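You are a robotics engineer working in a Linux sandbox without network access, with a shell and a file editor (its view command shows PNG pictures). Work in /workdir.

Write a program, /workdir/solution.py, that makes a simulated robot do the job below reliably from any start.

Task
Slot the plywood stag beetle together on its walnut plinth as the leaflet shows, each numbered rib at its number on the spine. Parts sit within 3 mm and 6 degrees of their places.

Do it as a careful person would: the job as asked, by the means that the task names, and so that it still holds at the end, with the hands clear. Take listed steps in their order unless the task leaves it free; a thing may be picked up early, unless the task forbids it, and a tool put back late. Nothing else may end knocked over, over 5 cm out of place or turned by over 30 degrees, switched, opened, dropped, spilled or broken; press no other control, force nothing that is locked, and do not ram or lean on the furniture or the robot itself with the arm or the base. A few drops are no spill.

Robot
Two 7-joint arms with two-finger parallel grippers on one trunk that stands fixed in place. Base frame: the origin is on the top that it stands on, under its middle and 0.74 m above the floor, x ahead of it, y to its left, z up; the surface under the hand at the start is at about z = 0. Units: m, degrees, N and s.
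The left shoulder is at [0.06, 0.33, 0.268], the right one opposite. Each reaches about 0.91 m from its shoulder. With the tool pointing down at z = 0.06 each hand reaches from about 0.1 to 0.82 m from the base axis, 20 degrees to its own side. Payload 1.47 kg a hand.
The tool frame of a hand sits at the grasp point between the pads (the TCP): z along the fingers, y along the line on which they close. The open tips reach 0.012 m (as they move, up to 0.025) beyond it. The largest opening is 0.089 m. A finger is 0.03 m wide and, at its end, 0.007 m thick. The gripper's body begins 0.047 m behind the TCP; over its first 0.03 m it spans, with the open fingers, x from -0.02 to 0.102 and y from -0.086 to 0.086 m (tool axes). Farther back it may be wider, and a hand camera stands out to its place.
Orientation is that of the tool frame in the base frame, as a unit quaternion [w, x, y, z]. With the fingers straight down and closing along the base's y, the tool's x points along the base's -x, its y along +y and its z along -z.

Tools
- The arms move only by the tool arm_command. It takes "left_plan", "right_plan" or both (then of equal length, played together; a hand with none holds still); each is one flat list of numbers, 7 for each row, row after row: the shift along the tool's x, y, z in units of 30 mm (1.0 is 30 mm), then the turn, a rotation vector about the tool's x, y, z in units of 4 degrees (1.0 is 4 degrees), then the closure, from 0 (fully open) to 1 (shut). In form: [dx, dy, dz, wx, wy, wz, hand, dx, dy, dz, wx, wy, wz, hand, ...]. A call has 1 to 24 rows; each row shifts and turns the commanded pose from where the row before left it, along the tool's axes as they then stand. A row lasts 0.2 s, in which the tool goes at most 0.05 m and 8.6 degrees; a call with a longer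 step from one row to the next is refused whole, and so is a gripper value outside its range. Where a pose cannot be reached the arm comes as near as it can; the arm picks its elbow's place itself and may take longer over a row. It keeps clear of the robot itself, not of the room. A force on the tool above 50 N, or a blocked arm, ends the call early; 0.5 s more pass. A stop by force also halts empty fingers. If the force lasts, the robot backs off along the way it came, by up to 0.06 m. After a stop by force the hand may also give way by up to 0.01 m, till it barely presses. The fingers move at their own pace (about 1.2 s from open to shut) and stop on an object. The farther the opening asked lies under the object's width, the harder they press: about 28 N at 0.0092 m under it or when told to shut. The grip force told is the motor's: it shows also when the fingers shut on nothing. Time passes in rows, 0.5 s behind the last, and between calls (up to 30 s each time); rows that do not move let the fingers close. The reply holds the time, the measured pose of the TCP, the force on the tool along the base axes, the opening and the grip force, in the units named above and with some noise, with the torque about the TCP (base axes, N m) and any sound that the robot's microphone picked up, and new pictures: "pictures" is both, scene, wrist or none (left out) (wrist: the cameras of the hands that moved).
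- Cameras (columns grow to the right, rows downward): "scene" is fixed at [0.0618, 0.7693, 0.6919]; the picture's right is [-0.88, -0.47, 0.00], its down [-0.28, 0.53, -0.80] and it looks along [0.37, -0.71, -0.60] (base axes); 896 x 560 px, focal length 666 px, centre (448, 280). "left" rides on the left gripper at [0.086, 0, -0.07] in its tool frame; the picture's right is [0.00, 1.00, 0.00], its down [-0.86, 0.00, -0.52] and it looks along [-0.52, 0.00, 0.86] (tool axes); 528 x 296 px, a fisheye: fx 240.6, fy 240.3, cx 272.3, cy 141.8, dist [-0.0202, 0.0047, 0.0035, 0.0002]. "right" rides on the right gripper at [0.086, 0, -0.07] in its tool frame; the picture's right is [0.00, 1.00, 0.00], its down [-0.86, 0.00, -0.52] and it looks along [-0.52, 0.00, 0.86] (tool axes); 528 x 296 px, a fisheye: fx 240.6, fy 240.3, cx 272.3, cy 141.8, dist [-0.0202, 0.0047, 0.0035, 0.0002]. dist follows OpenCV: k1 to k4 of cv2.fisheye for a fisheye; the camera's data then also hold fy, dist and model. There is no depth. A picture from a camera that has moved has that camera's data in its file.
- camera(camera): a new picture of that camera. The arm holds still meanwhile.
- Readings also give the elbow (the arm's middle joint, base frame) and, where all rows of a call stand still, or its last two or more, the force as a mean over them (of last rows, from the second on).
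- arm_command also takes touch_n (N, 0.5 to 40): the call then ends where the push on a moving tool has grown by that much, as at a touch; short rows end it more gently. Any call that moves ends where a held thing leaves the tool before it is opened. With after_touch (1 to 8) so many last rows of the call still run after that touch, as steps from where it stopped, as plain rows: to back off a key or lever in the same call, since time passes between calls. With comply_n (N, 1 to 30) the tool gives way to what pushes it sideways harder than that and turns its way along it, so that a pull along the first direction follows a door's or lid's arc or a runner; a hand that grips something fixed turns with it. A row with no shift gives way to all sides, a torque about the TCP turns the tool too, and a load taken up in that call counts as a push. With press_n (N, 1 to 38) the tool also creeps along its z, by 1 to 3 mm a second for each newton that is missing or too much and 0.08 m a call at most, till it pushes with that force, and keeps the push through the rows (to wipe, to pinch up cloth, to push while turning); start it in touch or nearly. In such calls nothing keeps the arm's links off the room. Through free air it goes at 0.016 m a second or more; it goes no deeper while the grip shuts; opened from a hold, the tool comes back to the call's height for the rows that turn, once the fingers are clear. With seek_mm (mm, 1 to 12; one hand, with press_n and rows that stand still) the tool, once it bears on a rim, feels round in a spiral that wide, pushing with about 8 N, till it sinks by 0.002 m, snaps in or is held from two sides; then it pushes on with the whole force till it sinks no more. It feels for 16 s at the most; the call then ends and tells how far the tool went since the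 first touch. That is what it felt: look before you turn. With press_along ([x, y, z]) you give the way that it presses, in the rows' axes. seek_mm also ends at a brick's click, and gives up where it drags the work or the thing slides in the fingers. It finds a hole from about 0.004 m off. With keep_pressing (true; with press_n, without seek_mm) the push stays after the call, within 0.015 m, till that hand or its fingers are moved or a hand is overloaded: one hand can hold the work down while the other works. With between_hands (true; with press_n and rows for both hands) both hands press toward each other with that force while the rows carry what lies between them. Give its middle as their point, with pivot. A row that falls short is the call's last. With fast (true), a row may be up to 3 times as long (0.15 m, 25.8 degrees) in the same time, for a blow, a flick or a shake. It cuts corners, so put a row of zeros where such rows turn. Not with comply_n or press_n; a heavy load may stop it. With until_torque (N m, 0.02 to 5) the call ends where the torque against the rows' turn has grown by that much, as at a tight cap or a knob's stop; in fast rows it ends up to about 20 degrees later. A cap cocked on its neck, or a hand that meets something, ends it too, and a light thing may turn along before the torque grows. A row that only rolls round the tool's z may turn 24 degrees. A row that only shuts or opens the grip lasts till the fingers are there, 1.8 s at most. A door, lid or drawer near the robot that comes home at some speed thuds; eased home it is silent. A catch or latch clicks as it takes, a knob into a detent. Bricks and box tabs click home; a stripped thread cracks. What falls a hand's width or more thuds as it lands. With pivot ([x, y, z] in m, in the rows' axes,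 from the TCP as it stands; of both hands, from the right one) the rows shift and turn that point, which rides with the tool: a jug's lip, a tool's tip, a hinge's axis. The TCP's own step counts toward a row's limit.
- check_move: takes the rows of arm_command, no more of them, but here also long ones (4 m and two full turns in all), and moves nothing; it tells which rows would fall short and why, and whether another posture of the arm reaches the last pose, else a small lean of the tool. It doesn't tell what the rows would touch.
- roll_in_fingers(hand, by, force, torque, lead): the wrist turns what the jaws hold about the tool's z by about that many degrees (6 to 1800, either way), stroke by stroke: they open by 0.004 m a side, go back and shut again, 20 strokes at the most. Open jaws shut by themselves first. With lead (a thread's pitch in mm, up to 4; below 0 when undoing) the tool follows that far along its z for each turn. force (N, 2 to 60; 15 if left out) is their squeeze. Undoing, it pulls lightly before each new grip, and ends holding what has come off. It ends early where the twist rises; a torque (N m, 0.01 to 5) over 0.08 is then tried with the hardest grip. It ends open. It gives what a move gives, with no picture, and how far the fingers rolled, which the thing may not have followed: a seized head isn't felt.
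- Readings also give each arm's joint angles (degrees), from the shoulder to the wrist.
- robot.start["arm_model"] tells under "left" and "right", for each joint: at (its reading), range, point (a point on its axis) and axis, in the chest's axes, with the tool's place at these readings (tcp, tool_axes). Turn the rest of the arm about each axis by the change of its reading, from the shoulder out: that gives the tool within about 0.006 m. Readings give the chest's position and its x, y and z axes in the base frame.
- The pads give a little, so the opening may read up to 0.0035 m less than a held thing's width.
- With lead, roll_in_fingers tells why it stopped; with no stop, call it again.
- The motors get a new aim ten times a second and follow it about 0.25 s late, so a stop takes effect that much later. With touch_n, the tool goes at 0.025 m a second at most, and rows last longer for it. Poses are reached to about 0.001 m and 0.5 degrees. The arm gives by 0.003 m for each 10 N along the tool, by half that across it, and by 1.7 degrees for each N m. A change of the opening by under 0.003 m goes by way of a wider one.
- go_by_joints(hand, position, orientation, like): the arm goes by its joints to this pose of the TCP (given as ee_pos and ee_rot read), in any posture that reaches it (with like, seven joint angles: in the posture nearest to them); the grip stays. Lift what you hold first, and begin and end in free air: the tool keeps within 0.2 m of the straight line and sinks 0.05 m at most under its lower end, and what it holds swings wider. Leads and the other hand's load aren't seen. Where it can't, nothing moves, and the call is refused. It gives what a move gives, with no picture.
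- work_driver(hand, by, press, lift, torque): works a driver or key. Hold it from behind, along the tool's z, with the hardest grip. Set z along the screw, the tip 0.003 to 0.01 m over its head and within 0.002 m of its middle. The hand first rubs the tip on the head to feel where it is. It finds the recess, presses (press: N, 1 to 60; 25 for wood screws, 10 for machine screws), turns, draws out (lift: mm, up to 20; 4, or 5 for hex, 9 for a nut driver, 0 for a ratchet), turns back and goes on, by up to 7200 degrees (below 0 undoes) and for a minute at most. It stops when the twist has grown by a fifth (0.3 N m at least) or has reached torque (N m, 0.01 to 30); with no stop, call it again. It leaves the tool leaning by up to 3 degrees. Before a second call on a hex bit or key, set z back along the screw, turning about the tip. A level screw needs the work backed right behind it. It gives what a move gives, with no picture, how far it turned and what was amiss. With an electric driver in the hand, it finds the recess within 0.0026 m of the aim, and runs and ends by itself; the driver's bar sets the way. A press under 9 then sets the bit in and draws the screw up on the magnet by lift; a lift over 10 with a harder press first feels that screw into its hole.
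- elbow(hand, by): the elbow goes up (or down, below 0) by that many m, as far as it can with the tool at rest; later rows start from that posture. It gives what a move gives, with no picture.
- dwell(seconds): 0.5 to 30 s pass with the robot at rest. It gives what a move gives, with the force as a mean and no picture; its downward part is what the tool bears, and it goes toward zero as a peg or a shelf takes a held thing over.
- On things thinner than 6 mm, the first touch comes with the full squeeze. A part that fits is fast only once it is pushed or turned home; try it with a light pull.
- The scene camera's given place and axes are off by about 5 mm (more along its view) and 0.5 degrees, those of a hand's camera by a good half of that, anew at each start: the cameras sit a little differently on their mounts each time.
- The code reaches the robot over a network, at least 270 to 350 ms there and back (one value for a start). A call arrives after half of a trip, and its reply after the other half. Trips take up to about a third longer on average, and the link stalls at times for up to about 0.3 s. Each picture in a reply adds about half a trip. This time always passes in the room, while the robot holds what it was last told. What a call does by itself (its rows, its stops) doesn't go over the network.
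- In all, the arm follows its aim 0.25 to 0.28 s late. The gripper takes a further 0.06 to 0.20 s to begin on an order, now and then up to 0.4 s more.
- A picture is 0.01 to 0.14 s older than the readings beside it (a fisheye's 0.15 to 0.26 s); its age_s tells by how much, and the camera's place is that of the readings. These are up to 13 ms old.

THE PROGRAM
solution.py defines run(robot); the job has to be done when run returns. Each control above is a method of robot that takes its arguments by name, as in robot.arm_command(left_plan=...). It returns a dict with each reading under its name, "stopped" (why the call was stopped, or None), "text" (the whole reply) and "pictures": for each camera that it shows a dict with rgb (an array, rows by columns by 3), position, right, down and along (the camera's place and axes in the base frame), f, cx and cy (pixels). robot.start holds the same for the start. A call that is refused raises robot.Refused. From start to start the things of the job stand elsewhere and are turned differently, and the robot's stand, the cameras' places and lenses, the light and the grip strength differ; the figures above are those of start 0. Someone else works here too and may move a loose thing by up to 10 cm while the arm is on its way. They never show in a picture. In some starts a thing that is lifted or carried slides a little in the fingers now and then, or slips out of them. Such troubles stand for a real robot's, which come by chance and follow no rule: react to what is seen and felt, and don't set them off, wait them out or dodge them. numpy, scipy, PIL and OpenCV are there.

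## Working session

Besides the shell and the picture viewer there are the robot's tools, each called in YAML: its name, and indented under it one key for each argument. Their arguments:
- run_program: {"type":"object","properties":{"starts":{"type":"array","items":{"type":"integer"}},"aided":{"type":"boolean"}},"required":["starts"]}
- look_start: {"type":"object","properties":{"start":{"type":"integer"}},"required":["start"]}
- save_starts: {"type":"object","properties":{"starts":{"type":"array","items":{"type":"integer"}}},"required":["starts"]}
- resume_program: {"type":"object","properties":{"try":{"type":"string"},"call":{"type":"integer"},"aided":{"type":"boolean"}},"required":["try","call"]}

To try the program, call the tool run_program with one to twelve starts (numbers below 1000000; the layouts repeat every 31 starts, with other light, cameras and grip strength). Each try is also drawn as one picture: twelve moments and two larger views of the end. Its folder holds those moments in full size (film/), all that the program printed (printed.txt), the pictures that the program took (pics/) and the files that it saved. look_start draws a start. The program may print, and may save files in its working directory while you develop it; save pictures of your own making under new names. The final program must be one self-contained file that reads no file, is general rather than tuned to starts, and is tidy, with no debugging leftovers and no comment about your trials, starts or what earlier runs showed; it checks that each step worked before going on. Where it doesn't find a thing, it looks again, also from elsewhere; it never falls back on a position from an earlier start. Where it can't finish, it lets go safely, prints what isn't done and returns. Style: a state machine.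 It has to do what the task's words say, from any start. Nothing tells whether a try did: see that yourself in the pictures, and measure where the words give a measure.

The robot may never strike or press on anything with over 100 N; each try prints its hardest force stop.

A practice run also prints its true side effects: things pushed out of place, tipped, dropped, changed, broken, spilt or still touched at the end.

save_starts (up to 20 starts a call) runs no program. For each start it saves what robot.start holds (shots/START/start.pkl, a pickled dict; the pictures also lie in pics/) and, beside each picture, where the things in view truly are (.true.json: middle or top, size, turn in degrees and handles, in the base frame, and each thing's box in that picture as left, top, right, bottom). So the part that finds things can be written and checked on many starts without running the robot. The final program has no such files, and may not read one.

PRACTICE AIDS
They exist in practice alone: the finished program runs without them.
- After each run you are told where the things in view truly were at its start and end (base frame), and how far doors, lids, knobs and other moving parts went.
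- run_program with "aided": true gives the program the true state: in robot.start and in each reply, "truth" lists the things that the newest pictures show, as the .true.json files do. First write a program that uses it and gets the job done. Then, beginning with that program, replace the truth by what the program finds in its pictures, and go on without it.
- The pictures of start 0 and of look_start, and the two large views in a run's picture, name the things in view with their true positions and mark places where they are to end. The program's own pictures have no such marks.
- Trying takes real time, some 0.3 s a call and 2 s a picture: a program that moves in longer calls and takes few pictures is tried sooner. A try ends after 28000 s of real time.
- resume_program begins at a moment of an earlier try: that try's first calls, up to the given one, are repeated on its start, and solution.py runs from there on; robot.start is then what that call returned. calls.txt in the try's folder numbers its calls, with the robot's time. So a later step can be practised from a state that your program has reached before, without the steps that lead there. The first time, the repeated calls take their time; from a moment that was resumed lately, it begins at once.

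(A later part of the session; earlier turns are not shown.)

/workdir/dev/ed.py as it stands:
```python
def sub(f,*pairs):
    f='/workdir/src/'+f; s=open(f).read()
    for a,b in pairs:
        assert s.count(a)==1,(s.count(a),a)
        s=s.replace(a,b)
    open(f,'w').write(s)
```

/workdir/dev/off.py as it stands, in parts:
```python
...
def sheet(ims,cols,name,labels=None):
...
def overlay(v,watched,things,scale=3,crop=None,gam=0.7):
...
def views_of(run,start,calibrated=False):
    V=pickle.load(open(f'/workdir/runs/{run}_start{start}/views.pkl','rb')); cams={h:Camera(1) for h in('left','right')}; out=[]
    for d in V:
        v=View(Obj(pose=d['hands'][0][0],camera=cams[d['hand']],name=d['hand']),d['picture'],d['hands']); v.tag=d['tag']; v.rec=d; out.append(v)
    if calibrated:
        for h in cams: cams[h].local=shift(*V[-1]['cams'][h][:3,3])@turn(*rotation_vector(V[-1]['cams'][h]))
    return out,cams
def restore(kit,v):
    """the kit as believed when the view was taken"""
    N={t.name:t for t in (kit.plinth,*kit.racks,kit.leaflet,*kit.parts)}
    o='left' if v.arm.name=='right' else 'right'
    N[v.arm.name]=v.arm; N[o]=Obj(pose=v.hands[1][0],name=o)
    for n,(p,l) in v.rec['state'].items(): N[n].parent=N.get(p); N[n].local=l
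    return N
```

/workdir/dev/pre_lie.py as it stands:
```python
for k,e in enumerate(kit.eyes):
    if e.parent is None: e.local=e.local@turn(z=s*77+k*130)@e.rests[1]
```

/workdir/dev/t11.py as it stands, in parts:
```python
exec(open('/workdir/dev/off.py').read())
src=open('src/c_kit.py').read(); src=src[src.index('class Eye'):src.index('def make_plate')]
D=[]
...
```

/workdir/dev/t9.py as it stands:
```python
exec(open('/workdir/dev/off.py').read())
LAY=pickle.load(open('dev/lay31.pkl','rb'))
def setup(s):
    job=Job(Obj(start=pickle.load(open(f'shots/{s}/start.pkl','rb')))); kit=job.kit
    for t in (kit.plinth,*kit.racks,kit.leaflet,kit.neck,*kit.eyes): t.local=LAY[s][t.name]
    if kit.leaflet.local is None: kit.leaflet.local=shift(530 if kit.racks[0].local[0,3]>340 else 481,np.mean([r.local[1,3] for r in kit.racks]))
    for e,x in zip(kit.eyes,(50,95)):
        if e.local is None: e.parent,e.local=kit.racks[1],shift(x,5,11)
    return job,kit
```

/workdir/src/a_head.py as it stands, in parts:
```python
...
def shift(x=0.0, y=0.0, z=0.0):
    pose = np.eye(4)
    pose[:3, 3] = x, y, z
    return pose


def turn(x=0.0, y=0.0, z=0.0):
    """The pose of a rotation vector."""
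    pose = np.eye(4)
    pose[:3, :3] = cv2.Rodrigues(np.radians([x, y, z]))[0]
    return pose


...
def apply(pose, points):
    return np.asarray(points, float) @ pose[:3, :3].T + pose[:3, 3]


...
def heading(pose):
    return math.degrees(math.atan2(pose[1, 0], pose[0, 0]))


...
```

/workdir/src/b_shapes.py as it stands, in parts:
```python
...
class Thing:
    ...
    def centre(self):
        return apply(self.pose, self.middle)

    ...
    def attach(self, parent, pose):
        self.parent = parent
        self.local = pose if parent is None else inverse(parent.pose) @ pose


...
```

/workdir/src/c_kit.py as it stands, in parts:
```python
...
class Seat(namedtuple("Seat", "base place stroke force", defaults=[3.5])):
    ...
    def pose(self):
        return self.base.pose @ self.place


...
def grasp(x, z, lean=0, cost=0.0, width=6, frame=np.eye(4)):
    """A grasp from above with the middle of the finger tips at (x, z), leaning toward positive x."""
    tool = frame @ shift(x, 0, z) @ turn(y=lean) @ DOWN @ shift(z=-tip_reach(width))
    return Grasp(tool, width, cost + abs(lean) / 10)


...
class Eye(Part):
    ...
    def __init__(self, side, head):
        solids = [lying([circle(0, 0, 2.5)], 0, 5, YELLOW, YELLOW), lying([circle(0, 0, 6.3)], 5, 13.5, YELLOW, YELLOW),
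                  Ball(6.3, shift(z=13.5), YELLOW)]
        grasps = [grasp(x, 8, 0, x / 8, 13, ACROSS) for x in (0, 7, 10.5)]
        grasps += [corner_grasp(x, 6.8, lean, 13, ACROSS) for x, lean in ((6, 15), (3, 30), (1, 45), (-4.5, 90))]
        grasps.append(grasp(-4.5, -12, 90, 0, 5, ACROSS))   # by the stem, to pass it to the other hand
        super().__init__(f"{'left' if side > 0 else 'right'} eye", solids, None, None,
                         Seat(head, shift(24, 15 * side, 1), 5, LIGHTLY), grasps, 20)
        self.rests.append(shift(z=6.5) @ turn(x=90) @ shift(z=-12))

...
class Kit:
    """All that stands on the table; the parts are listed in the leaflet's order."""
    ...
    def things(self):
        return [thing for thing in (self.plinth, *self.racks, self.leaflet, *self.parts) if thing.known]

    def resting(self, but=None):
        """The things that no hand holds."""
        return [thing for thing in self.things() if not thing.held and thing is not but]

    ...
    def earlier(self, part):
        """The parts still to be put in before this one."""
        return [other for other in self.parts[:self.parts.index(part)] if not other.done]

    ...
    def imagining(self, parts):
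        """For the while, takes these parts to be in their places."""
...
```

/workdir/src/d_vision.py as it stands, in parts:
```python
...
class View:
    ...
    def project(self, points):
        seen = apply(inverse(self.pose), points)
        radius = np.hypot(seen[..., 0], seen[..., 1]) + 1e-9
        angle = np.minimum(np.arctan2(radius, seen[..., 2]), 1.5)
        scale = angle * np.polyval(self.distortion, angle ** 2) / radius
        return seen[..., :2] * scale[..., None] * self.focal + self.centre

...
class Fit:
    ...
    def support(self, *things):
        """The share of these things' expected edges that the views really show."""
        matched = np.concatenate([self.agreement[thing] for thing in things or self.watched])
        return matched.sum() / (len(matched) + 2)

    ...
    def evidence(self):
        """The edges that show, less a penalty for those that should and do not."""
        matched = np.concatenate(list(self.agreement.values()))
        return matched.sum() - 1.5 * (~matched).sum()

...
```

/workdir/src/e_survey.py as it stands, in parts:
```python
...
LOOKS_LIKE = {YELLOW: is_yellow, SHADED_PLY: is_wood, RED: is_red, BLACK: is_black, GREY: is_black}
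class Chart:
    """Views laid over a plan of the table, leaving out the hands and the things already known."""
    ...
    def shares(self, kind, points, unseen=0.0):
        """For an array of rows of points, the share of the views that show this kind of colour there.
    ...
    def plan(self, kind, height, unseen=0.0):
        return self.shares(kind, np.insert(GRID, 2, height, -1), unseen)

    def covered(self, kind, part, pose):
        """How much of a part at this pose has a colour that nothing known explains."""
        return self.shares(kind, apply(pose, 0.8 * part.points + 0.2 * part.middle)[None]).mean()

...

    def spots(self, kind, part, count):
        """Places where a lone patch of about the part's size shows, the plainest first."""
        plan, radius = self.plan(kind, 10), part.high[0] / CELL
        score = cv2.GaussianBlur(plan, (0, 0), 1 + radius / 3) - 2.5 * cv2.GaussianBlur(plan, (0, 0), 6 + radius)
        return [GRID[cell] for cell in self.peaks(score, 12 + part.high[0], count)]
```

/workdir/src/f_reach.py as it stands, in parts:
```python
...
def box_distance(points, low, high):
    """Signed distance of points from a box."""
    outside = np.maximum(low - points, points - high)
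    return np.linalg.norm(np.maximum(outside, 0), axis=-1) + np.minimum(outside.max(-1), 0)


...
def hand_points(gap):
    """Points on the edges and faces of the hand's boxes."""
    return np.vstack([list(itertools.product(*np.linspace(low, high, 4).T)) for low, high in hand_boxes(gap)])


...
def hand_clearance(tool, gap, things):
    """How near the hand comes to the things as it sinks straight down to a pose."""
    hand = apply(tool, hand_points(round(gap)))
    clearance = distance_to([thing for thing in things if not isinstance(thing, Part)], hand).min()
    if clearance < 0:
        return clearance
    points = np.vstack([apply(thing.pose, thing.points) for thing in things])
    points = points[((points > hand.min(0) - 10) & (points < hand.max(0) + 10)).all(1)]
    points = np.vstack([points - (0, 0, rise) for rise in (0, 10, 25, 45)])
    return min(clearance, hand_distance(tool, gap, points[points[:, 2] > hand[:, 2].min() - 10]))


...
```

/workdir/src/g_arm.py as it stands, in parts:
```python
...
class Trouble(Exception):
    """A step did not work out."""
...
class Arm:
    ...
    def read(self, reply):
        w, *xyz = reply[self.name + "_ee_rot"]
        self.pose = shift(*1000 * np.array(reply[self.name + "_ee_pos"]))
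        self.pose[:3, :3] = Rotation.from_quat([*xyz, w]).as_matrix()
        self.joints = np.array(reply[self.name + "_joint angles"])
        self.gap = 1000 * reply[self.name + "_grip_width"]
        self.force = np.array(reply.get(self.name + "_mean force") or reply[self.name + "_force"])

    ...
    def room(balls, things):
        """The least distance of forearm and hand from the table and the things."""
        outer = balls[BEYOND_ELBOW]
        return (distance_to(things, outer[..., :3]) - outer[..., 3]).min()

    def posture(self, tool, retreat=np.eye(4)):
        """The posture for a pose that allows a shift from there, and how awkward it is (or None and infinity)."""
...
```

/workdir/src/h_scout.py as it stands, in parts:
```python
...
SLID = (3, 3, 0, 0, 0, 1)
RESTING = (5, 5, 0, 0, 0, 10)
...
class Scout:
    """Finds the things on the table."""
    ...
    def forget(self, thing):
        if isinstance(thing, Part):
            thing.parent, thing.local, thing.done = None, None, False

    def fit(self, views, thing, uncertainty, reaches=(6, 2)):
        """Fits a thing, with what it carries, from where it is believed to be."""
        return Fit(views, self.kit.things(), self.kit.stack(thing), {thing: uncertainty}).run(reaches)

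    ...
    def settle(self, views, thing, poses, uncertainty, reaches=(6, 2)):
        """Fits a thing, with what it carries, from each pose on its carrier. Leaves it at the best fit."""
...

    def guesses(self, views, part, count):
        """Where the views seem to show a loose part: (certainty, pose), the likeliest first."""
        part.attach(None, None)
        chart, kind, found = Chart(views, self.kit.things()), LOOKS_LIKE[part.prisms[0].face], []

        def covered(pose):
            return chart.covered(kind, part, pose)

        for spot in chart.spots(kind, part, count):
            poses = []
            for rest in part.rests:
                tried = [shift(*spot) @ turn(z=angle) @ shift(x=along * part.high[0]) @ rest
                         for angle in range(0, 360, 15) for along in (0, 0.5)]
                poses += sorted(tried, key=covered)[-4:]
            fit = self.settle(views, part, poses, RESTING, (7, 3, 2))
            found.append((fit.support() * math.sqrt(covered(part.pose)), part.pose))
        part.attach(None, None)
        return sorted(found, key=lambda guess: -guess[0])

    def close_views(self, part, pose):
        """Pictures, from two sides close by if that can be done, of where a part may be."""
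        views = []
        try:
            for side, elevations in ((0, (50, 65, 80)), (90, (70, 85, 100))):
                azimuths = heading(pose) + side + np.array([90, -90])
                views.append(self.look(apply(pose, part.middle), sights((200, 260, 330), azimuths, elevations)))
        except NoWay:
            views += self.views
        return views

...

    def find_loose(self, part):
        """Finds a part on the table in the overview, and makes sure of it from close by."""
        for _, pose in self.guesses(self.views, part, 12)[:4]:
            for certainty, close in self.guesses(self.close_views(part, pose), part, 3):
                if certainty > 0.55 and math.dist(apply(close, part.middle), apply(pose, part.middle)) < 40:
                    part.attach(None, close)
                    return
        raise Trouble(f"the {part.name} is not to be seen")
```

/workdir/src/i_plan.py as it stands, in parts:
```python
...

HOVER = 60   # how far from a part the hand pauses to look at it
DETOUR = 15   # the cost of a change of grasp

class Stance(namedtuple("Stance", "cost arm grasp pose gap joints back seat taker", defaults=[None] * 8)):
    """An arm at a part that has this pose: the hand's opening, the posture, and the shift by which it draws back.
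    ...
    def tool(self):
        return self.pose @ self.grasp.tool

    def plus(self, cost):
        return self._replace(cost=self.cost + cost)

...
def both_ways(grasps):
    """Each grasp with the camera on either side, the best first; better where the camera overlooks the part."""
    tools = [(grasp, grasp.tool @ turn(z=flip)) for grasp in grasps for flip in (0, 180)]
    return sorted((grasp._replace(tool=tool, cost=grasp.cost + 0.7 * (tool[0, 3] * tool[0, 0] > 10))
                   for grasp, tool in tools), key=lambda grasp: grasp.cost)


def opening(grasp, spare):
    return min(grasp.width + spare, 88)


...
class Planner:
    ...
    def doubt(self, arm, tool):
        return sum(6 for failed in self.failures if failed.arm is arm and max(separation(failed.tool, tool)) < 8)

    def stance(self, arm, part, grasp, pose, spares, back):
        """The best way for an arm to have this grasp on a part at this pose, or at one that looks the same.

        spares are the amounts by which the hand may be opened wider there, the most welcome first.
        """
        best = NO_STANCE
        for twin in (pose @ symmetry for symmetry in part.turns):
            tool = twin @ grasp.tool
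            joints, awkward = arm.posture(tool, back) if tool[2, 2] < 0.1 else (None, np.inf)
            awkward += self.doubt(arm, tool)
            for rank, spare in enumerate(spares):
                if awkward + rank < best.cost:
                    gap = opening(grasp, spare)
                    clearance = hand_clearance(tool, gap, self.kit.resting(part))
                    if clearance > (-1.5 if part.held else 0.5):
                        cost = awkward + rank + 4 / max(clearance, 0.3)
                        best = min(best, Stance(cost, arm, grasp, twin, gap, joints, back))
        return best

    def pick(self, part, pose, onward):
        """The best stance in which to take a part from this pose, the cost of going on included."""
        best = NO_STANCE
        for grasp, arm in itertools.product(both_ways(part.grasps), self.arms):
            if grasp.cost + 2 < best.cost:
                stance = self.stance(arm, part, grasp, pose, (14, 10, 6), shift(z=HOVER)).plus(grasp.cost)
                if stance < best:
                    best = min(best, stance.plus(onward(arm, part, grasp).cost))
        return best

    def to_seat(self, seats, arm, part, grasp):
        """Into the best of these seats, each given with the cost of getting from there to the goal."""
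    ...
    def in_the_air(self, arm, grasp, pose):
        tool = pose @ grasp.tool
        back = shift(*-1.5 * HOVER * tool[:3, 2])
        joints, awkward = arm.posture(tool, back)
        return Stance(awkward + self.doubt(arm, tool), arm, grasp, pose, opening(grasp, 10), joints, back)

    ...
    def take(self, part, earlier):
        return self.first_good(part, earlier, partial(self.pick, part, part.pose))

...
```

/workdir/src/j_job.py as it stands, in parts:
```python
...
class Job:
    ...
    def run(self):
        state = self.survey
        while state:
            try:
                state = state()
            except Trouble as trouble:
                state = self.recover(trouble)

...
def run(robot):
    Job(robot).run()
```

View /workdir/pics/v.png

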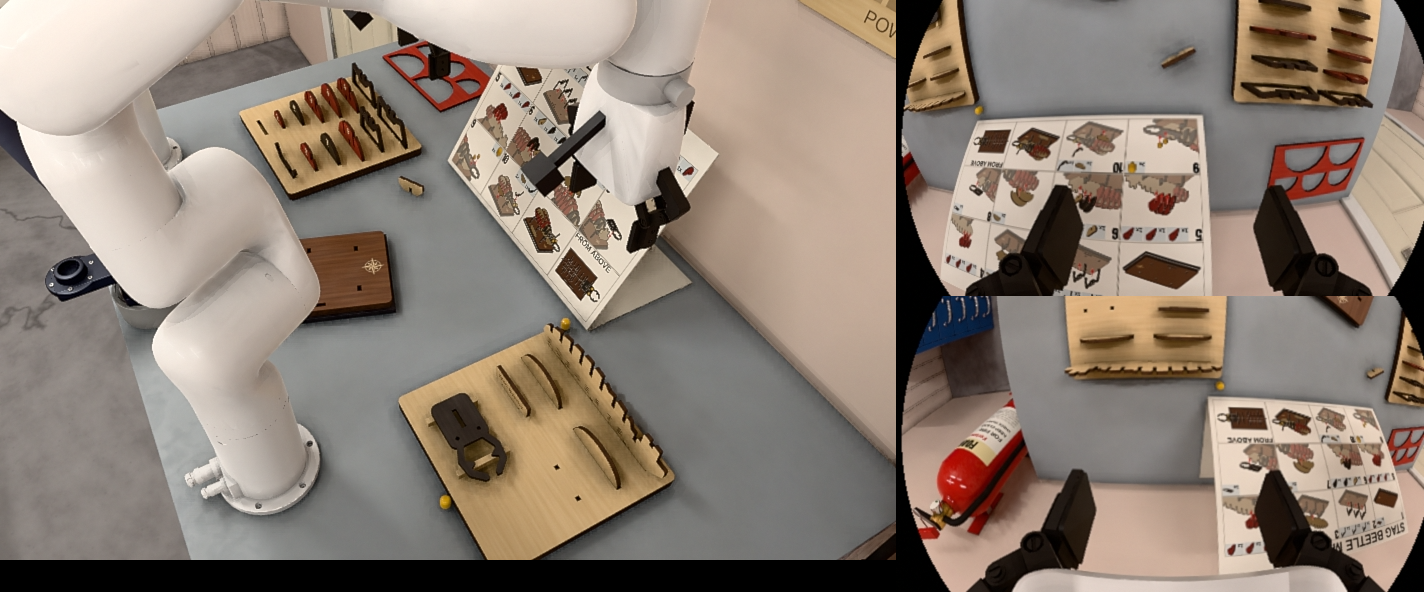

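```bash
cd /workdir; python - <<'E'
exec(open('dev/ed.py').read())
sub('c_kit.py',('grasps, 20)','grasps, 10)'))
sub('i_plan.py',('''        for grasp, arm in itertools.product(both_ways(part.grasps), self.arms):
            if grasp.cost + 2 < best.cost:
                stance = self.stance(arm, part, grasp, pose, (14, 10, 6), shift(z=HOVER)).plus(grasp.cost)
''','''        for (lift, cost), grasp, arm in itertools.product(LIFTS, both_ways(part.grasps), self.arms):
            if cost + grasp.cost + 2 < best.cost:
                stance = self.stance(arm, part, grasp, pose, (14, 10, 6), shift(z=lift)).plus(cost + grasp.cost)
'''),('''HOVER = 60   # how far from a part the hand pauses to look at it
''','''LIFTS = (60, 0), (38, 4)   # how far over a part the hand pauses to look at it, and the cost of that
'''),('-1.5 * HOVER * tool','-90 * tool'),
('''            tool = twin @ grasp.tool
            joints, awkward = arm.posture(tool, back) if tool[2, 2] < 0.1 else (None, np.inf)
            awkward += self.doubt(arm, tool)
            for rank, spare in enumerate(spares):
                if awkward + rank < best.cost:
                    gap = opening(grasp, spare)
                    clearance = hand_clearance(tool, gap, self.kit.resting(part))
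                    if clearance > (-1.5 if part.held else 0.5):
                        cost = awkward + rank + 4 / max(clearance, 0.3)
                        best = min(best, Stance(cost, arm, grasp, twin, gap, joints, back))
        return best
''','''            tool = twin @ grasp.tool
            if tool[2, 2] < 0.1:
                cost, gap = min((rank + self.tightness(part, tool, opening(grasp, spare)), opening(grasp, spare))
                                for rank, spare in enumerate(spares))
                cost += self.doubt(arm, tool)
                if cost < best.cost - 0.2:
                    joints, awkward = arm.posture(tool, back)
                    best = min(best, Stance(cost + awkward, arm, grasp, twin, gap, joints, back))
        return best
'''),
('''    def stance(self''','''    def tightness(self, part, tool, gap):
        """The cost of the hand's nearness to other things. A part that is held already may make do with less room."""
        clearance = hand_clearance(tool, gap, self.kit.resting(part))
        return 4 / max(clearance, 0.3) if clearance > (-1.5 if part.held else 0.5) else np.inf

    def stance(self'''))
E
cat > /tmp/t.py <<'E'
exec(open('/workdir/dev/t9.py').read())
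import cProfile,pstats
job,kit=setup(30); P=job.planner; p=kit.eyes[1]; E=kit.earlier(p)
def f():
    with kit.imagining(E): s=P.take(p,[]); print(s.cost,s.grasp.tool[:3,3],s.back[2,3],s.joints)
cProfile.run('f()','/tmp/prof'); pstats.Stats('/tmp/prof').sort_stats('cumtime').print_stats(14)
E
python /tmp/t.py | cut -c1-150
```

```text
6.000963562197173 [-0.   -3.   35.03] 60.0 [-35.23 -13.85  -1.13 167.79 -14.48  39.15 156.  ]
Tue Dec 22 21:01:12 2026    /tmp/prof

         1021384 function calls (916757 primitive calls) in 1.802 seconds

   Ordered by: cumulative time
   List reduced from 211 to 14 due to restriction <14>

   ncalls  tottime  percall  cumtime  percall filename:lineno(function)
        1    0.000    0.000    1.802    1.802 {built-in method builtins.exec}
        1    0.000    0.000    1.802    1.802 <string>:1(<module>)
        1    0.000    0.000    1.802    1.802 /tmp/t.py:4(f)
        1    0.000    0.000    1.801    1.801 /workdir/src/i_plan.py:157(take)
        1    0.000    0.000    1.801    1.801 /workdir/src/i_plan.py:148(first_good)
        1    0.000    0.000    1.801    1.801 /workdir/src/i_plan.py:93(pick)
       26    0.003    0.000    1.800    0.069 /workdir/src/i_plan.py:76(stance)
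 6730/993    0.002    0.000    1.731    0.002 {built-in method builtins.min}
     3672    0.003    0.000    1.729    0.000 /workdir/src/i_plan.py:85(<genexpr>)
     2736    0.003    0.000    1.724    0.001 /workdir/src/i_plan.py:71(tightness)
     2736    0.051    0.000    1.646    0.001 /workdir/src/f_reach.py:77(hand_clearance)
     2746    0.035    0.000    1.254    0.000 /workdir/src/f_reach.py:52(distance_to)
    13950    0.289    0.000    1.117    0.000 /workdir/src/f_reach.py:46(box_distance)
    35130    0.797    0.000    0.797    0.000 {method 'reduce' of 'numpy.ufunc' objects}
```

```bash
cd /workdir; python - <<'E'
exec(open('dev/ed.py').read())
sub('i_plan.py',('''            tool = twin @ grasp.tool
            if tool[2, 2] < 0.1:
                cost, gap = min((rank + self.tightness(part, tool, opening(grasp, spare)), opening(grasp, spare))
                                for rank, spare in enumerate(spares))
                cost += self.doubt(arm, tool)
                if cost < best.cost - 0.2:
                    joints, awkward = arm.posture(tool, back)
                    best = min(best, Stance(cost + awkward, arm, grasp, twin, gap, joints, back))
''','''            tool, cost, gap = twin @ grasp.tool, np.inf, 0
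            for rank, wider in enumerate(opening(grasp, spare) for spare in spares):
                if tool[2, 2] < 0.1 and rank + 0.6 < min(cost, best.cost):
                    cost, gap = min((cost, gap), (rank + self.tightness(part, tool, wider) + self.doubt(arm, tool), wider))
            if cost < best.cost:
                joints, awkward = arm.posture(tool, back)
                best = min(best, Stance(cost + awkward, arm, grasp, twin, gap, joints, back))
'''))
sub('f_reach.py',('''    hand = apply(tool, hand_points(round(gap)))
''','''    hand = apply(tool, hand_points(round(gap)))
    things = [thing for thing in things if box_distance(thing.centre, hand.min(0), hand.max(0)) < thing.radius + 10]
'''),('''    points = np.vstack([apply(thing.pose, thing.points) for thing in things])
''','''    points = np.vstack([np.empty((0, 3)), *(apply(thing.pose, thing.points) for thing in things)])
'''))
E
export OMP_NUM_THREADS=1 OPENBLAS_NUM_THREADS=1; (PRE="exec(open('dev/pre_lie.py').read())" timeout 500 python dev/sim.py 11 1 4 5 > /tmp/a.txt 2>&1 & (python dev/sim.py 30 0; PRE="exec(open('dev/pre_lie.py').read())" timeout 400 python dev/sim.py 14 17 21) > /tmp/b.txt 2>&1; wait); cat /tmp/a.txt /tmp/b.txt | uniq | cut -c1-200
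```

```text
start 11
  hard left eye left 2 [ -31.   38.    2.  118.   45.  107. -162.]
  no watcher right eye
  hard right eye left 2 [ 46.  46.  -1. 102. -38. 116. 160.]
The beetle is complete.
  sim 1055 s, 135 swings, cpu 60
start 30
The beetle is complete.
  sim 948 s, 111 swings, cpu 25
start 0
  stand right eye right rack of the spine [50.  5.]
  stand title plate left rack of the ribs [ -63. -102.]
The beetle is complete.
  sim 1043 s, 127 swings, cpu 112
start 14
  hard left eye right 5 [  26.   51.    2.   93.   64.  106. -147.]
  hard right eye right 6 [ 80.  42.  16. 112. -81. 106. 156.]
The beetle is complete.
  sim 950 s, 119 swings, cpu 61
start 17
  no watcher spine
  hard left eye right 2 [  33.   47.   -0.  101.   58.  109. -153.]
Trouble: the right arm finds no clear way
Not done: right eye, title plate, feeler
  sim 791 s, 88 swings, cpu 185
```

```bash
cd /workdir; cat > /tmp/t.py <<'E'
exec(open('/workdir/dev/t9.py').read())
for s in map(int,sys.argv[1:]):
    job,kit=setup(s); P=job.planner
    exec(open('dev/pre_lie.py').read())
    for p in kit.eyes:
        if p.parent: continue
        with kit.imagining(kit.earlier(p)):
            t=time.time(); o=[]
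            for g in both_ways(p.grasps[-2:]):
                o.append([ (round(P.stance(a,p,g,p.pose,(14,10,6),shift(z=60)).cost,1), round(P.to_seat([(0,p.goal)],a,p,g).cost,1)) for a in job.arms])
            print(s,p.name,p.centre.round(),p.goal.pose[:3,3].round(),np.array(o).reshape(4,-1).tolist(),'%.1f'%(time.time()-t),flush=True)
E
export OMP_NUM_THREADS=1 OPENBLAS_NUM_THREADS=1; python /tmp/t.py $(seq 0 30) & PRE="exec(open('dev/pre_lie.py').read());exec(open('dev/pre_way.py').read())" timeout 400 python dev/sim.py 17 > /tmp/b.txt; wait; cut -c1-300 /tmp/b.txt
```

```text
0 left eye [ 415. -150.    6.] [ 323. -197.   93.] [[1.9, inf, 1.9, 3.1], [1.9, inf, 1.9, inf], [2.5, inf, 2.5, inf], [2.5, inf, 2.5, inf]] 3.1
0 right eye [ 352. -255.    6.] [ 293. -197.   93.] [[inf, 6.1, inf, inf], [inf, inf, inf, inf], [inf, inf, inf, inf], [inf, inf, inf, inf]] 3.5
1 left eye [ 226. -151.    6.] [383.  64.  93.] [[inf, inf, inf, inf], [inf, inf, inf, inf], [2.5, inf, 11.9, inf], [2.5, inf, 11.9, inf]] 2.6
1 right eye [225. -58.   6.] [355.  52.  93.] [[inf, 2.3, inf, 8.6], [inf, inf, inf, inf], [inf, inf, inf, inf], [inf, inf, inf, inf]] 3.1
4 left eye [ 386. -607.    6.] [ 409. -133.   93.] [[inf, 3.1, 1.9, 2.2], [inf, inf, 1.9, inf], [inf, inf, inf, inf], [inf, inf, inf, inf]] 2.7
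4 right eye [ 316. -230.    6.] [ 394. -158.   93.] [[1.9, inf, 2.1, 3.6], [1.9, inf, 2.1, inf], [2.5, inf, 3.8, inf], [2.5, inf, 3.8, inf]] 2.7
5 left eye [ 507. -499.    6.] [248. -85.  93.] [[inf, inf, 1.9, 11.6], [inf, inf, 1.9, inf], [inf, inf, 2.5, inf], [inf, inf, 2.5, inf]] 3.1
5 right eye [ 391. -645.    6.] [252. -56.  93.] [[inf, 5.4, 1.9, 2.6], [inf, inf, 1.9, inf], [inf, inf, 2.5, inf], [inf, inf, 2.5, inf]] 3.0
7 left eye [132. 102.   6.] [259. 139.  93.] [[inf, 9.2, 3.8, 4.9], [inf, inf, 3.5, inf], [3.8, inf, 2.5, inf], [3.6, inf, 4.1, inf]] 3.1
7 right eye [ 456. -207.    6.] [229. 139.  93.] [[1.9, 12.0, 1.9, inf], [1.9, inf, 1.9, inf], [2.5, inf, 2.5, inf], [2.5, inf, 2.5, inf]] 3.0
8 left eye [222. -92.   6.] [130. 110.  93.] [[1.9, 4.2, 2.1, 4.9], [1.9, inf, 2.1, inf], [inf, inf, inf, inf], [inf, inf, inf, inf]] 2.9
10 left eye [ 215. -149.    6.] [89. 97. 93.] [[inf, 3.6, inf, 10.2], [inf, inf, inf, inf], [2.5, inf, 6.4, inf], [2.5, inf, 6.4, inf]] 2.9
11 left eye [399.  86.   6.] [377. 280.  93.] [[1.9, 2.4, 1.9, inf], [1.9, inf, 2.3, inf], [2.5, inf, 2.5, inf], [2.5, inf, 2.8, inf]] 2.4
11 right eye [209.  72.   6.] [383. 250.  93.] [[2.0, 2.3, 1.9, 3.5], [2.0, inf, 1.9, inf], [2.5, inf, 2.5, inf], [2.5, inf, 2.5, inf]] 2.6
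14 left eye [184.  33.   6.] [325.  92.  93.] [[2.7, 9.8, 2.1, 5.1], [2.7, inf, 1.9, inf], [2.5, inf, 2.8, inf], [2.5, inf, 2.5, inf]] 2.9
14 right eye [ 406. -322.    6.] [295.  94.  93.] [[inf, inf, 1.9, 6.0], [inf, inf, 1.9, inf], [inf, inf, 2.7, inf], [inf, inf, 2.7, inf]] 2.9
17 left eye [505. -74.   6.] [241.  68.  93.] [[4.9, 2.6, 1.9, 2.3], [1.9, inf, 1.9, inf], [5.6, inf, 2.5, inf], [2.5, inf, 2.5, inf]] 2.6
17 right eye [196.  11.   6.] [219.  88.  93.] [[4.1, 12.2, 4.1, 9.6], [6.3, inf, 6.3, inf], [inf, inf, inf, inf], [inf, inf, inf, inf]] 3.1
21 left eye [224. -34.   6.] [305. 347.  93.] [[5.9, inf, 5.9, inf], [5.9, inf, 5.9, inf], [2.5, inf, 2.6, inf], [2.5, inf, 2.6, inf]] 3.0
21 right eye [285.  73.   6.] [335. 344.  93.] [[2.1, inf, 2.1, inf], [2.1, inf, 2.1, inf], [inf, inf, inf, inf], [inf, inf, inf, inf]] 2.8
24 left eye [193.  70.   6.] [401. 249.  93.] [[4.1, 2.3, 4.1, inf], [4.1, inf, 4.1, inf], [3.1, inf, 2.5, inf], [3.1, inf, 2.5, inf]] 2.5
24 right eye [448. 162.   6.] [393. 220.  93.] [[6.3, 2.2, 6.3, 3.3], [6.3, inf, 6.3, inf], [7.6, inf, 7.6, inf], [4.4, inf, 4.4, inf]] 2.6
27 left eye [389.  92.   6.] [189. 317.  93.] [[1.9, inf, 1.9, inf], [1.9, inf, 1.9, inf], [2.5, inf, 2.5, inf], [3.7, inf, 3.7, inf]] 2.7
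27 right eye [410.  21.   6.] [219. 323.  93.] [[inf, 4.5, inf, inf], [inf, inf, inf, inf], [inf, inf, inf, inf], [inf, inf, inf, inf]] 3.0
30 left eye [ 502. -327.    6.] [ 344. -105.   93.] [[inf, 2.7, inf, 2.2], [inf, inf, inf, inf], [inf, inf, inf, inf], [inf, inf, inf, inf]] 3.4
30 right eye [ 230. -480.    6.] [ 333. -133.   93.] [[inf, inf, inf, 4.1], [inf, inf, inf, inf], [inf, inf, inf, inf], [inf, inf, inf, inf]] 3.4
start 17
  no watcher spine
  hard left eye right 2 [  33.   47.   -0.  101.   58.  109. -153.]
the right arm finds no clear way ['run', 'carry', 'hover', 'go', 'go'] right eye [(array([-45., -39.,  -0., 134.,  -0.,  85.,  -0.]), array([258., 528., 330.])), (array([ 63.,  -7.,   5., 151.,   1.,  36., 158.]), array([196.,  -2.,  87.]))]
 to right [200.  95. 136.] [ 76.  49.  32. 102. -75. 124. 157.]
   0 0 z 87 136 room [-30] self [83, 83, 2, 4, 4] other 68
   190 0 z 190 160 room [14] self [83, 83, -5, 3, 4] other 45
   190 1 z 190 160 room [63, 18] self [83, 83, 41, -14, 3, 4] other 9
   190 2 z 190 160 room [63, 127, 18] self [83, 83, 123, -19, -41, 3, 4] other 7
  sim 773 s, 86 swings, cpu 57
```

```bash
cd /workdir; cat > dev/b5.py <<'E'
"""find_loose replay: overview guesses and close-view certainties"""
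exec(open('/workdir/dev/off.py').read())
KIT=Kit(); S=Scout(KIT,[]); run=sys.argv[1]
for s in map(int,sys.argv[2:]):
    V,cams=views_of(run,s,True); n=next(k for k,v in enumerate(V) if not v.tag.startswith('survey'))
    N=restore(KIT,V[n]); L=[KIT.eyes[1],KIT.eyes[0],KIT.neck]; true={p:p.local for p in L}
    for p in L: p.local=None
    first=next(k for k in range(n) if np.allclose(V[k].rec['cams']['left'],V[n].rec['cams']['left']))
    for p in L:
        c=apply(true[p],p.middle); d=lambda g:math.dist(apply(g,p.middle),c)
        o=' '.join('%.2f%s'%(q,'*' if d(g)<15 else '') for q,g in S.guesses(V[:6],p,12)[:5]); r=[]
        for k in range(first,n-1,2):
            tgt=[np.linalg.norm(v.project(c)-v.centre) for v in V[k:k+2]]
            G=S.guesses(V[k:k+2],p,3); r.append(','.join('%.2f%s%s'%(q,'*' if d(g)<15 else '','L' if g[2,2]<.5 else '') for q,g in G[:2]))
        print(s,p.name,c.round(),o,'|',*r[:9],flush=True); p.local=true[p]
E
export OMP_NUM_THREADS=1 OPENBLAS_NUM_THREADS=1; (python dev/b5.py 019 0 1 2 3 4 5 > /tmp/a.txt 2>&1 & python dev/b5.py 019 8 9 10 12 13 > /tmp/b.txt 2>&1; wait); cat /tmp/a.txt /tmp/b.txt; ls runs | grep 019; cat runs/019_start11/printed.txt
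```

```text
0 right eye [ 353. -253.   10.] 0.82* 0.75 | 0.92,0.87* 0.87,0.65* 0.70L,0.07
0 left eye [ 415. -153.   10.] 0.75* | 0.92* 0.87*,0.35L 0.70*L,0.07
0 neck [189.  55.  12.] 0.83* 0.35 0.34 0.30 0.27 | 0.64,0.36 0.61,0.48 0.96*
1 right eye [ 228. -154.   10.] 0.67* 0.60 | 0.81,0.71* 0.94,0.75* 
1 left eye [224. -55.  10.] 0.60* | 0.81*,0.25L 0.94* 
1 neck [602. 431.  12.] 0.94* 0.44 0.42 0.42 0.40 | 0.68,0.56 0.63,0.56 0.97*,0.60
2 right eye [440.  48.  10.] 0.79* 0.66 | 0.77*,0.25L 0.74*L,0.53 0.95*,0.88 0.76*,0.66 0.72*,0.61L 0.93 0.10L,0.06L
2 left eye [ 502. -129.   10.] 0.66* | 0.25L,0.09L 0.53* 0.88* 0.66* 0.61*L,0.17 0.93* 0.10L,0.06L
2 neck [170. 579.  12.] 0.80* 0.47 0.38 0.37 0.32 | 0.84,0.74 0.42,0.37 0.91*,0.38 0.89*,0.42 0.69,0.58 0.65,0.55 0.93*,0.55
3 right eye [ 413. -304.   10.] 0.80* 0.74 0.22 | 0.72*,0.66L 0.88,0.80* 0.17L,0.10L
3 left eye [ 510. -195.   10.] 0.74* 0.22 | 0.66*L,0.07L 0.88* 0.17L,0.10L
3 neck [389. 634.  12.] 0.95* 0.42 0.41 0.40 0.39 | 0.37,0.00 0.62,0.49 0.86*,0.51
4 right eye [ 385. -609.   10.] 0.87* 0.79 | 0.87*,0.75 0.85,0.72*L     0.87 0.82*,0.65L 0.82*,0.76
4 left eye [ 318. -230.   10.] 0.79* | 0.75*,0.44* 0.85*     0.87* 0.65*L 0.76*
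4 neck [521. 232.  12.] 0.94* 0.43 0.30 0.29 0.25 | 0.51,0.40 0.80,0.64 0.95*,0.16 0.72,0.33 0.29,0.11 0.95*,0.30 0.94*,0.24 0.90*,0.21 0.85*,0.08
5 right eye [ 393. -643.   10.] 0.91* 0.91 | 0.80L,0.79* 0.80,0.53* 0.21L,0.15L
5 left eye [ 507. -502.   10.] 0.91* | 0.80*L 0.80* 0.21L,0.15L
5 neck [ 211. -110.   12.] 0.96* 0.47 0.41 0.37 0.36 | 0.25,0.16 0.62,0.30 0.93*,0.45
8 right eye [ 546. -196.   10.] 0.90* 0.71 | 0.92* 0.60,0.20L 0.14,0.12
8 left eye [220. -92.  10.] 0.71* |  0.60*,0.20L 0.14,0.12
8 neck [532. 439.  12.] 0.93* 0.46 0.44 0.43 0.34 | 0.15,0.12 0.60,0.36 0.96*,0.66
9 right eye [ 537. -432.   10.] 0.93* 0.82 | 0.59,0.53* 0.94*L,0.82 0.17L,0.09 0.83,0.58* 0.93,0.90*  0.92,0.85* 0.93,0.92* 0.94*,0.70
9 left eye [ 467. -219.   10.] 0.82* | 0.59* 0.82*,0.66L 0.17L,0.09 0.83* 0.93*  0.92* 0.93* 0.70*
9 neck [184. 119.  12.] 0.95* 0.35 0.31 0.29 0.14 | 0.35,0.00 0.41,0.17 0.91*,0.73 0.48*,0.19 0.80,0.67 0.22,0.09 0.23,0.19 0.67*,0.33 0.54*,0.03
10 right eye [ 512. -225.   10.] 0.83* 0.61 | 0.79*,0.56L 0.69,0.07L 0.62,0.06L
10 left eye [ 217. -150.   10.] 0.61* | 0.56*L 0.69*,0.07L 0.62*,0.06L
10 neck [185. 418.  12.] 0.78* 0.42 0.40 0.38 0.35 | 0.82,0.55 0.82,0.43 0.85*,0.36
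12 right eye [ 539. -100.   10.] 0.88* 0.75 | 0.91* 0.77,0.17L 0.70*,0.51L
12 left eye [ 238. -159.   10.] 0.75* |  0.77*,0.17L 0.51L,0.47*
12 neck [304. 369.  12.] 0.92* 0.54 0.44 0.42 0.40 | 0.83,0.75 0.37,0.33 0.95*,0.40
13 right eye [ 210. -447.   10.] 0.87* 0.75 0.17 0.14 | 0.76* 0.95,0.82*L 0.81*,0.10L
13 left eye [ 512. -375.   10.] 0.75* 0.17 0.14 |  0.95* 0.10L,0.06L
13 neck [191. 199.  12.] 0.96* 0.56 0.43 0.28 0.27 | 0.64,0.51 0.54,0.40 0.91*,0.30
019_start0
019_start1
019_start10
019_start11
019_start12
019_start13
019_start2
019_start3
019_start4
019_start5
019_start8
019_start9
Trouble: the left eye is not to be seen
Trouble: the left eye is not to be seen
Trouble: the left eye is not to be seen
Trouble: the left eye is not to be seen
Trouble: the left eye is not to be seen
Trouble: the left eye is not to be seen
Trouble: the left eye is not to be seen
Trouble: the left eye is not to be seen
Trouble: the left eye is not to be seen
Trouble: the left eye is not to be seen
Not done: wide leg arch, medium leg arch, narrow leg arch, spine, rib 1, rib 2, rib 3, rib 4, rib 5, rib 6, rib 7, rib 8, neck, left wing rail, right wing rail, head, left eye, right eye, title plate, feeler
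```

```bash
cd /workdir; cat > dev/b6.py <<'E'
exec(open('/workdir/dev/off.py').read())
KIT=Kit(); S=Scout(KIT,[]); run=sys.argv[1]; ims=[];L=[]
for s in map(int,sys.argv[2:]):
    V,cams=views_of(run,s,True); n=next((k for k,v in enumerate(V) if not v.tag.startswith('survey')),len(V)-1)
    N=restore(KIT,V[n]); p=KIT.eyes[0]
    for q in KIT.eyes: q.local=None
    first=next(k for k in range(n) if np.allclose(V[k].rec['cams']['left'],V[n].rec['cams']['left'])); R=list(p.rests)
    for k in (first,first+2):
        o=[];best=-999
        for r in R:
            p.rests=[r]; G=S.guesses(V[k:k+2],p,3)
            q,g=min(G,key=lambda g:np.linalg.norm(V[k].project(apply(g[1],p.middle))-(272,108)))
            p.local=g; f=S.fit(V[k:k+2],p,SLID,(2,)); o.append('%.2f %d/%d e%.0f'%(q,f.agreement[p].sum(),len(f.agreement[p]),f.evidence()))
            if f.evidence()>best: best=f.evidence(); I=[overlay(v,[p],KIT.things(),5,(190,190)) for v in V[k:k+2]]
        ims+=I; L+=['%d:%d'%(s,k)]*2; p.rests=R; p.local=None
        print(s,k,*o,sep=' | ')
sheet(ims,8,'v',L)
E
python dev/b6.py 019 11 9 8 10 3 2 4 5
```

```text
11 | 12 | 0.56 35/59 e-1 | 0.57 45/85 e-15
11 | 14 | 0.83 59/63 e53 | 0.23 25/84 e-64
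9 | 12 | 0.53 36/53 e10 | 0.35 42/87 e-26
9 | 14 | 0.82 60/60 e60 | 0.46 49/82 e-0
8 | 12 | 0.92 53/53 e53 | 0.42 45/82 e-10
8 | 14 | 0.60 43/61 e16 | 0.36 39/83 e-27
10 | 12 | 0.79 55/58 e50 | 0.46 50/84 e-1
10 | 14 | 0.69 52/60 e40 | 0.26 29/85 e-55
3 | 12 | 0.72 52/60 e40 | 0.35 39/82 e-26
3 | 14 | 0.88 59/60 e58 | 0.34 30/83 e-50
2 | 12 | 0.77 57/60 e52 | 0.40 44/82 e-13
2 | 14 | 0.53 45/62 e20 | 0.28 38/76 e-19
4 | 12 | 0.87 50/54 e44 | 0.46 44/89 e-24
4 | 14 | 0.85 56/63 e46 | 0.44 40/82 e-23
5 | 12 | 0.79 61/62 e60 | 0.39 43/81 e-14
5 | 14 | 0.80 59/59 e59 | 0.41 45/82 e-10
```

View /workdir/pics/v.png

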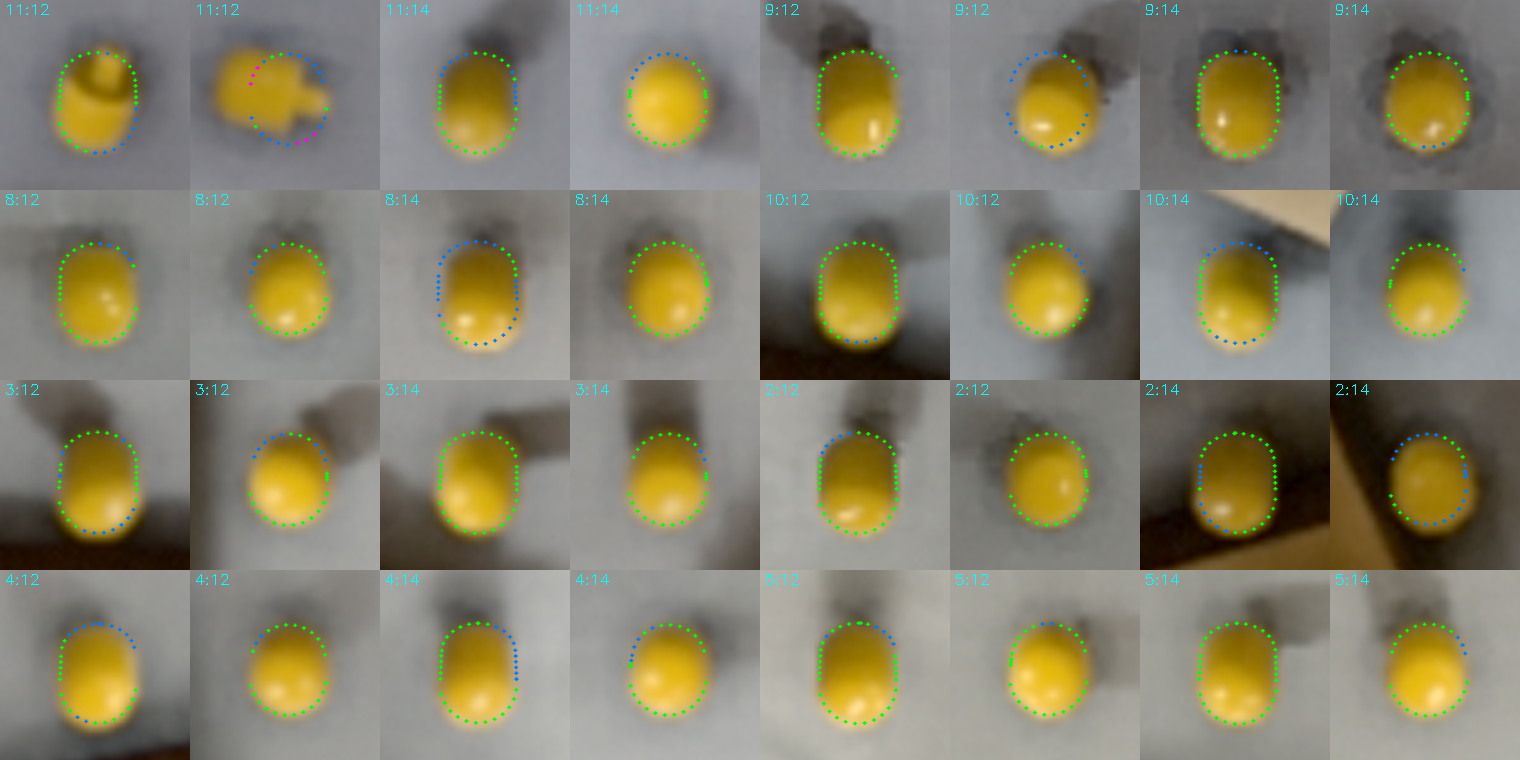

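```bash
cd /workdir; cat > /tmp/t.py <<'E'
exec(open('/workdir/dev/off.py').read())
KIT=Kit(); S=Scout(KIT,[]); ims=[];L=[]
V,cams=views_of('019',11,True); N=restore(KIT,V[-1]); p=KIT.eyes[0]
for q in KIT.eyes: q.local=None
c=apply(S.guesses(V[12:14],p,1)[0][1],p.middle); print(c,len(V))
K=[k for k in range(12,len(V)-1) if all(np.linalg.norm(v.project(c)-(272,140))<45 and np.linalg.norm(v.pose[:3,3]-c)<280 for v in V[k:k+2])]; print(K)
for k in K[:3]:
    R=[]
    for a in range(0,360,20):
        f=S.settle(V[k:k+2],p,[shift(*c[:2])@turn(z=a)@p.rests[1]],RESTING,(7,3,2)); R.append((f.evidence(),f.support(),round(heading(p.local)),p.local))
    R.sort(key=lambda r:-r[0]); print([(r[0],r[2]) for r in R[:8]])
    p.local=R[0][3]; ims+=[overlay(v,[p],KIT.things(),10,(330,330)) for v in V[k:k+2]]
sheet(ims,4,'v')
E
python /tmp/t.py | sed 's/np.float64//g'
```

```text
[401.64  86.23   9.9 ] 92
[14]
[((-14.0), 76), ((-27.0), 62), ((-38.5), -102), ((-50.0), 43), ((-51.0), -162), ((-53.0), 99), ((-61.5), -119), ((-67.5), 161)]
```

View /workdir/pics/v.png

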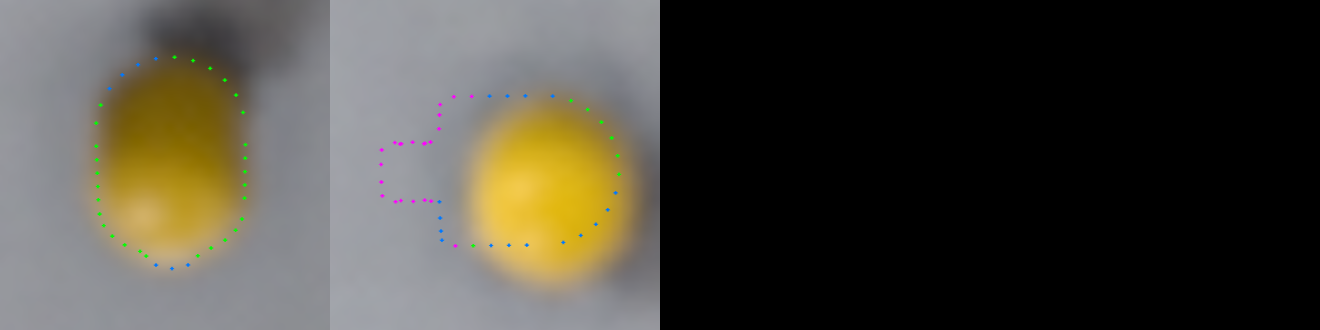

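```bash
cd /workdir; sed -i 's/^c=apply.*/c=np.array([207,73,6.5])/' /tmp/t.py; python /tmp/t.py | sed 's/np.float64//g'
```

```text
[12, 16, 24, 32, 40, 48, 56, 64, 72, 80, 88]
[((53.5), -1), ((53.5), 4), ((42.5), -2), ((-10.0), -177), ((-14.0), -166), ((-35.5), 163), ((-40.5), -146), ((-44.0), -35)]
[((71.0), 1), ((63.5), 4), ((61.0), -1), ((-10.0), 167), ((-16.5), -165), ((-20.0), -179), ((-37.5), -33), ((-42.5), 141)]
[((45.0), 4), ((36.0), 0), ((33.5), -3), ((0.0), -180), ((-2.5), 167), ((-13.5), -166), ((-40.5), -36), ((-42.0), -58)]
```

View /workdir/pics/v.png

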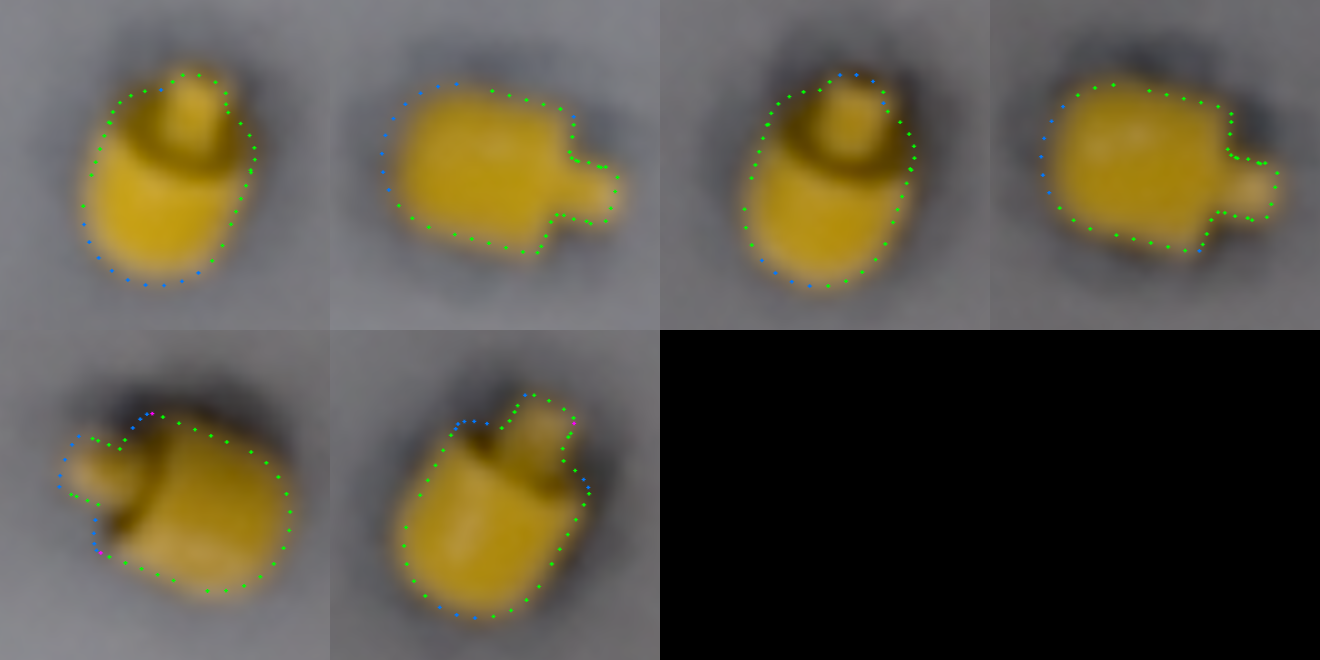

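```bash
cd /workdir; python - <<'E'
exec(open('dev/ed.py').read())
s=open('src/h_scout.py').read()
a=s.index('    def guesses'); b=s.index('    def close_views'); c=s.index('    def find_loose')
sub('h_scout.py',(s[a:b],'''    def guess(self, chart, part, spot, tries):
        """How a loose part seems to rest at a spot: (certainty, pose)."""
        covered, poses = partial(chart.covered, part), []
        for rest in part.rests:
            turned = [max((shift(*spot) @ turn(z=angle) @ shift(x=along * part.high[0]) @ rest for along in (0, 0.5)),
                          key=covered) for angle in range(0, 360, 15)]
            poses += sorted(turned, key=covered)[-tries:]
        support, pose = self.settle(chart.views, part, poses, RESTING, (7, 3, 2)).support(), part.pose
        self.forget(part)
        return support * math.sqrt(covered(pose)), pose

'''),(s[c:],'''    def find_loose(self, part):
        """Finds a part on the table in the overview, and makes sure of it from close by."""
        chart = Chart(self.views, self.kit.things())
        guesses = [self.guess(chart, part, spot, 4) for spot in chart.spots(part, 12)]
        for _, rough in sorted(guesses, key=lambda guess: -guess[0])[:4]:
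            chart = Chart(self.close_views(part, rough), self.kit.things())
            for spot in chart.spots(part, 3):
                if math.dist(spot, apply(rough, part.middle)[:2]) < 40:
                    certainty, pose = self.guess(chart, part, spot, 24)
                    if certainty > (0.45 if part.glossy else 0.72):
                        part.attach(None, pose)
                        return
        raise Trouble(f"the {part.name} is not to be seen")


'''))
sub('e_survey.py',('''    def covered(self, kind, part, pose):
        """How much of a part at this pose has a colour that nothing known explains."""
        return self.shares(kind,''','''    def covered(self, part, pose):
        """How much of a part at this pose has its colour, with nothing known to explain that."""
        return self.shares(LOOKS_LIKE[part.prisms[0].face],'''),
('def spots(self, kind, part, count)','def spots(self, part, count)'),('self.plan(kind, 10), part','self.plan(LOOKS_LIKE[part.prisms[0].face], 10), part'))
s=open('src/c_kit.py').read(); print(s.count('13.5')); open('src/c_kit.py','w').write(s.replace('13.5','13.2'))
E
cat > /tmp/t.py <<'E'
exec(open('/workdir/dev/off.py').read())
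KIT=Kit(); S=Scout(KIT,[]); ims=[];L=[]
for s,k in ((2,12),(4,14),(10,12),(12,12),(1,12),(0,12)):
    V,cams=views_of('019',s,True); n=next(k for k,v in enumerate(V) if not v.tag.startswith('survey')); N=restore(KIT,V[n]); p=KIT.neck; S.forget(p)
    ch=Chart(V[k:k+2],KIT.things()); t=time.time(); q,g=max((S.guess(ch,p,sp,24) for sp in ch.spots(p,3)),key=lambda g:g[0]); print(time.time()-t)
    p.local=g; ims+=[overlay(v,[p],KIT.things(),4,(330,250)) for v in V[k:k+2]]; L+=['%d %.2f'%(s,q),str(g[:2,3].round())]
sheet(ims,4,'v',L)
E
python /tmp/t.py
```

```text
4
3.0057761669158936
2.3375792503356934
2.976614236831665
2.83621883392334
2.544499397277832
2.756687641143799
```

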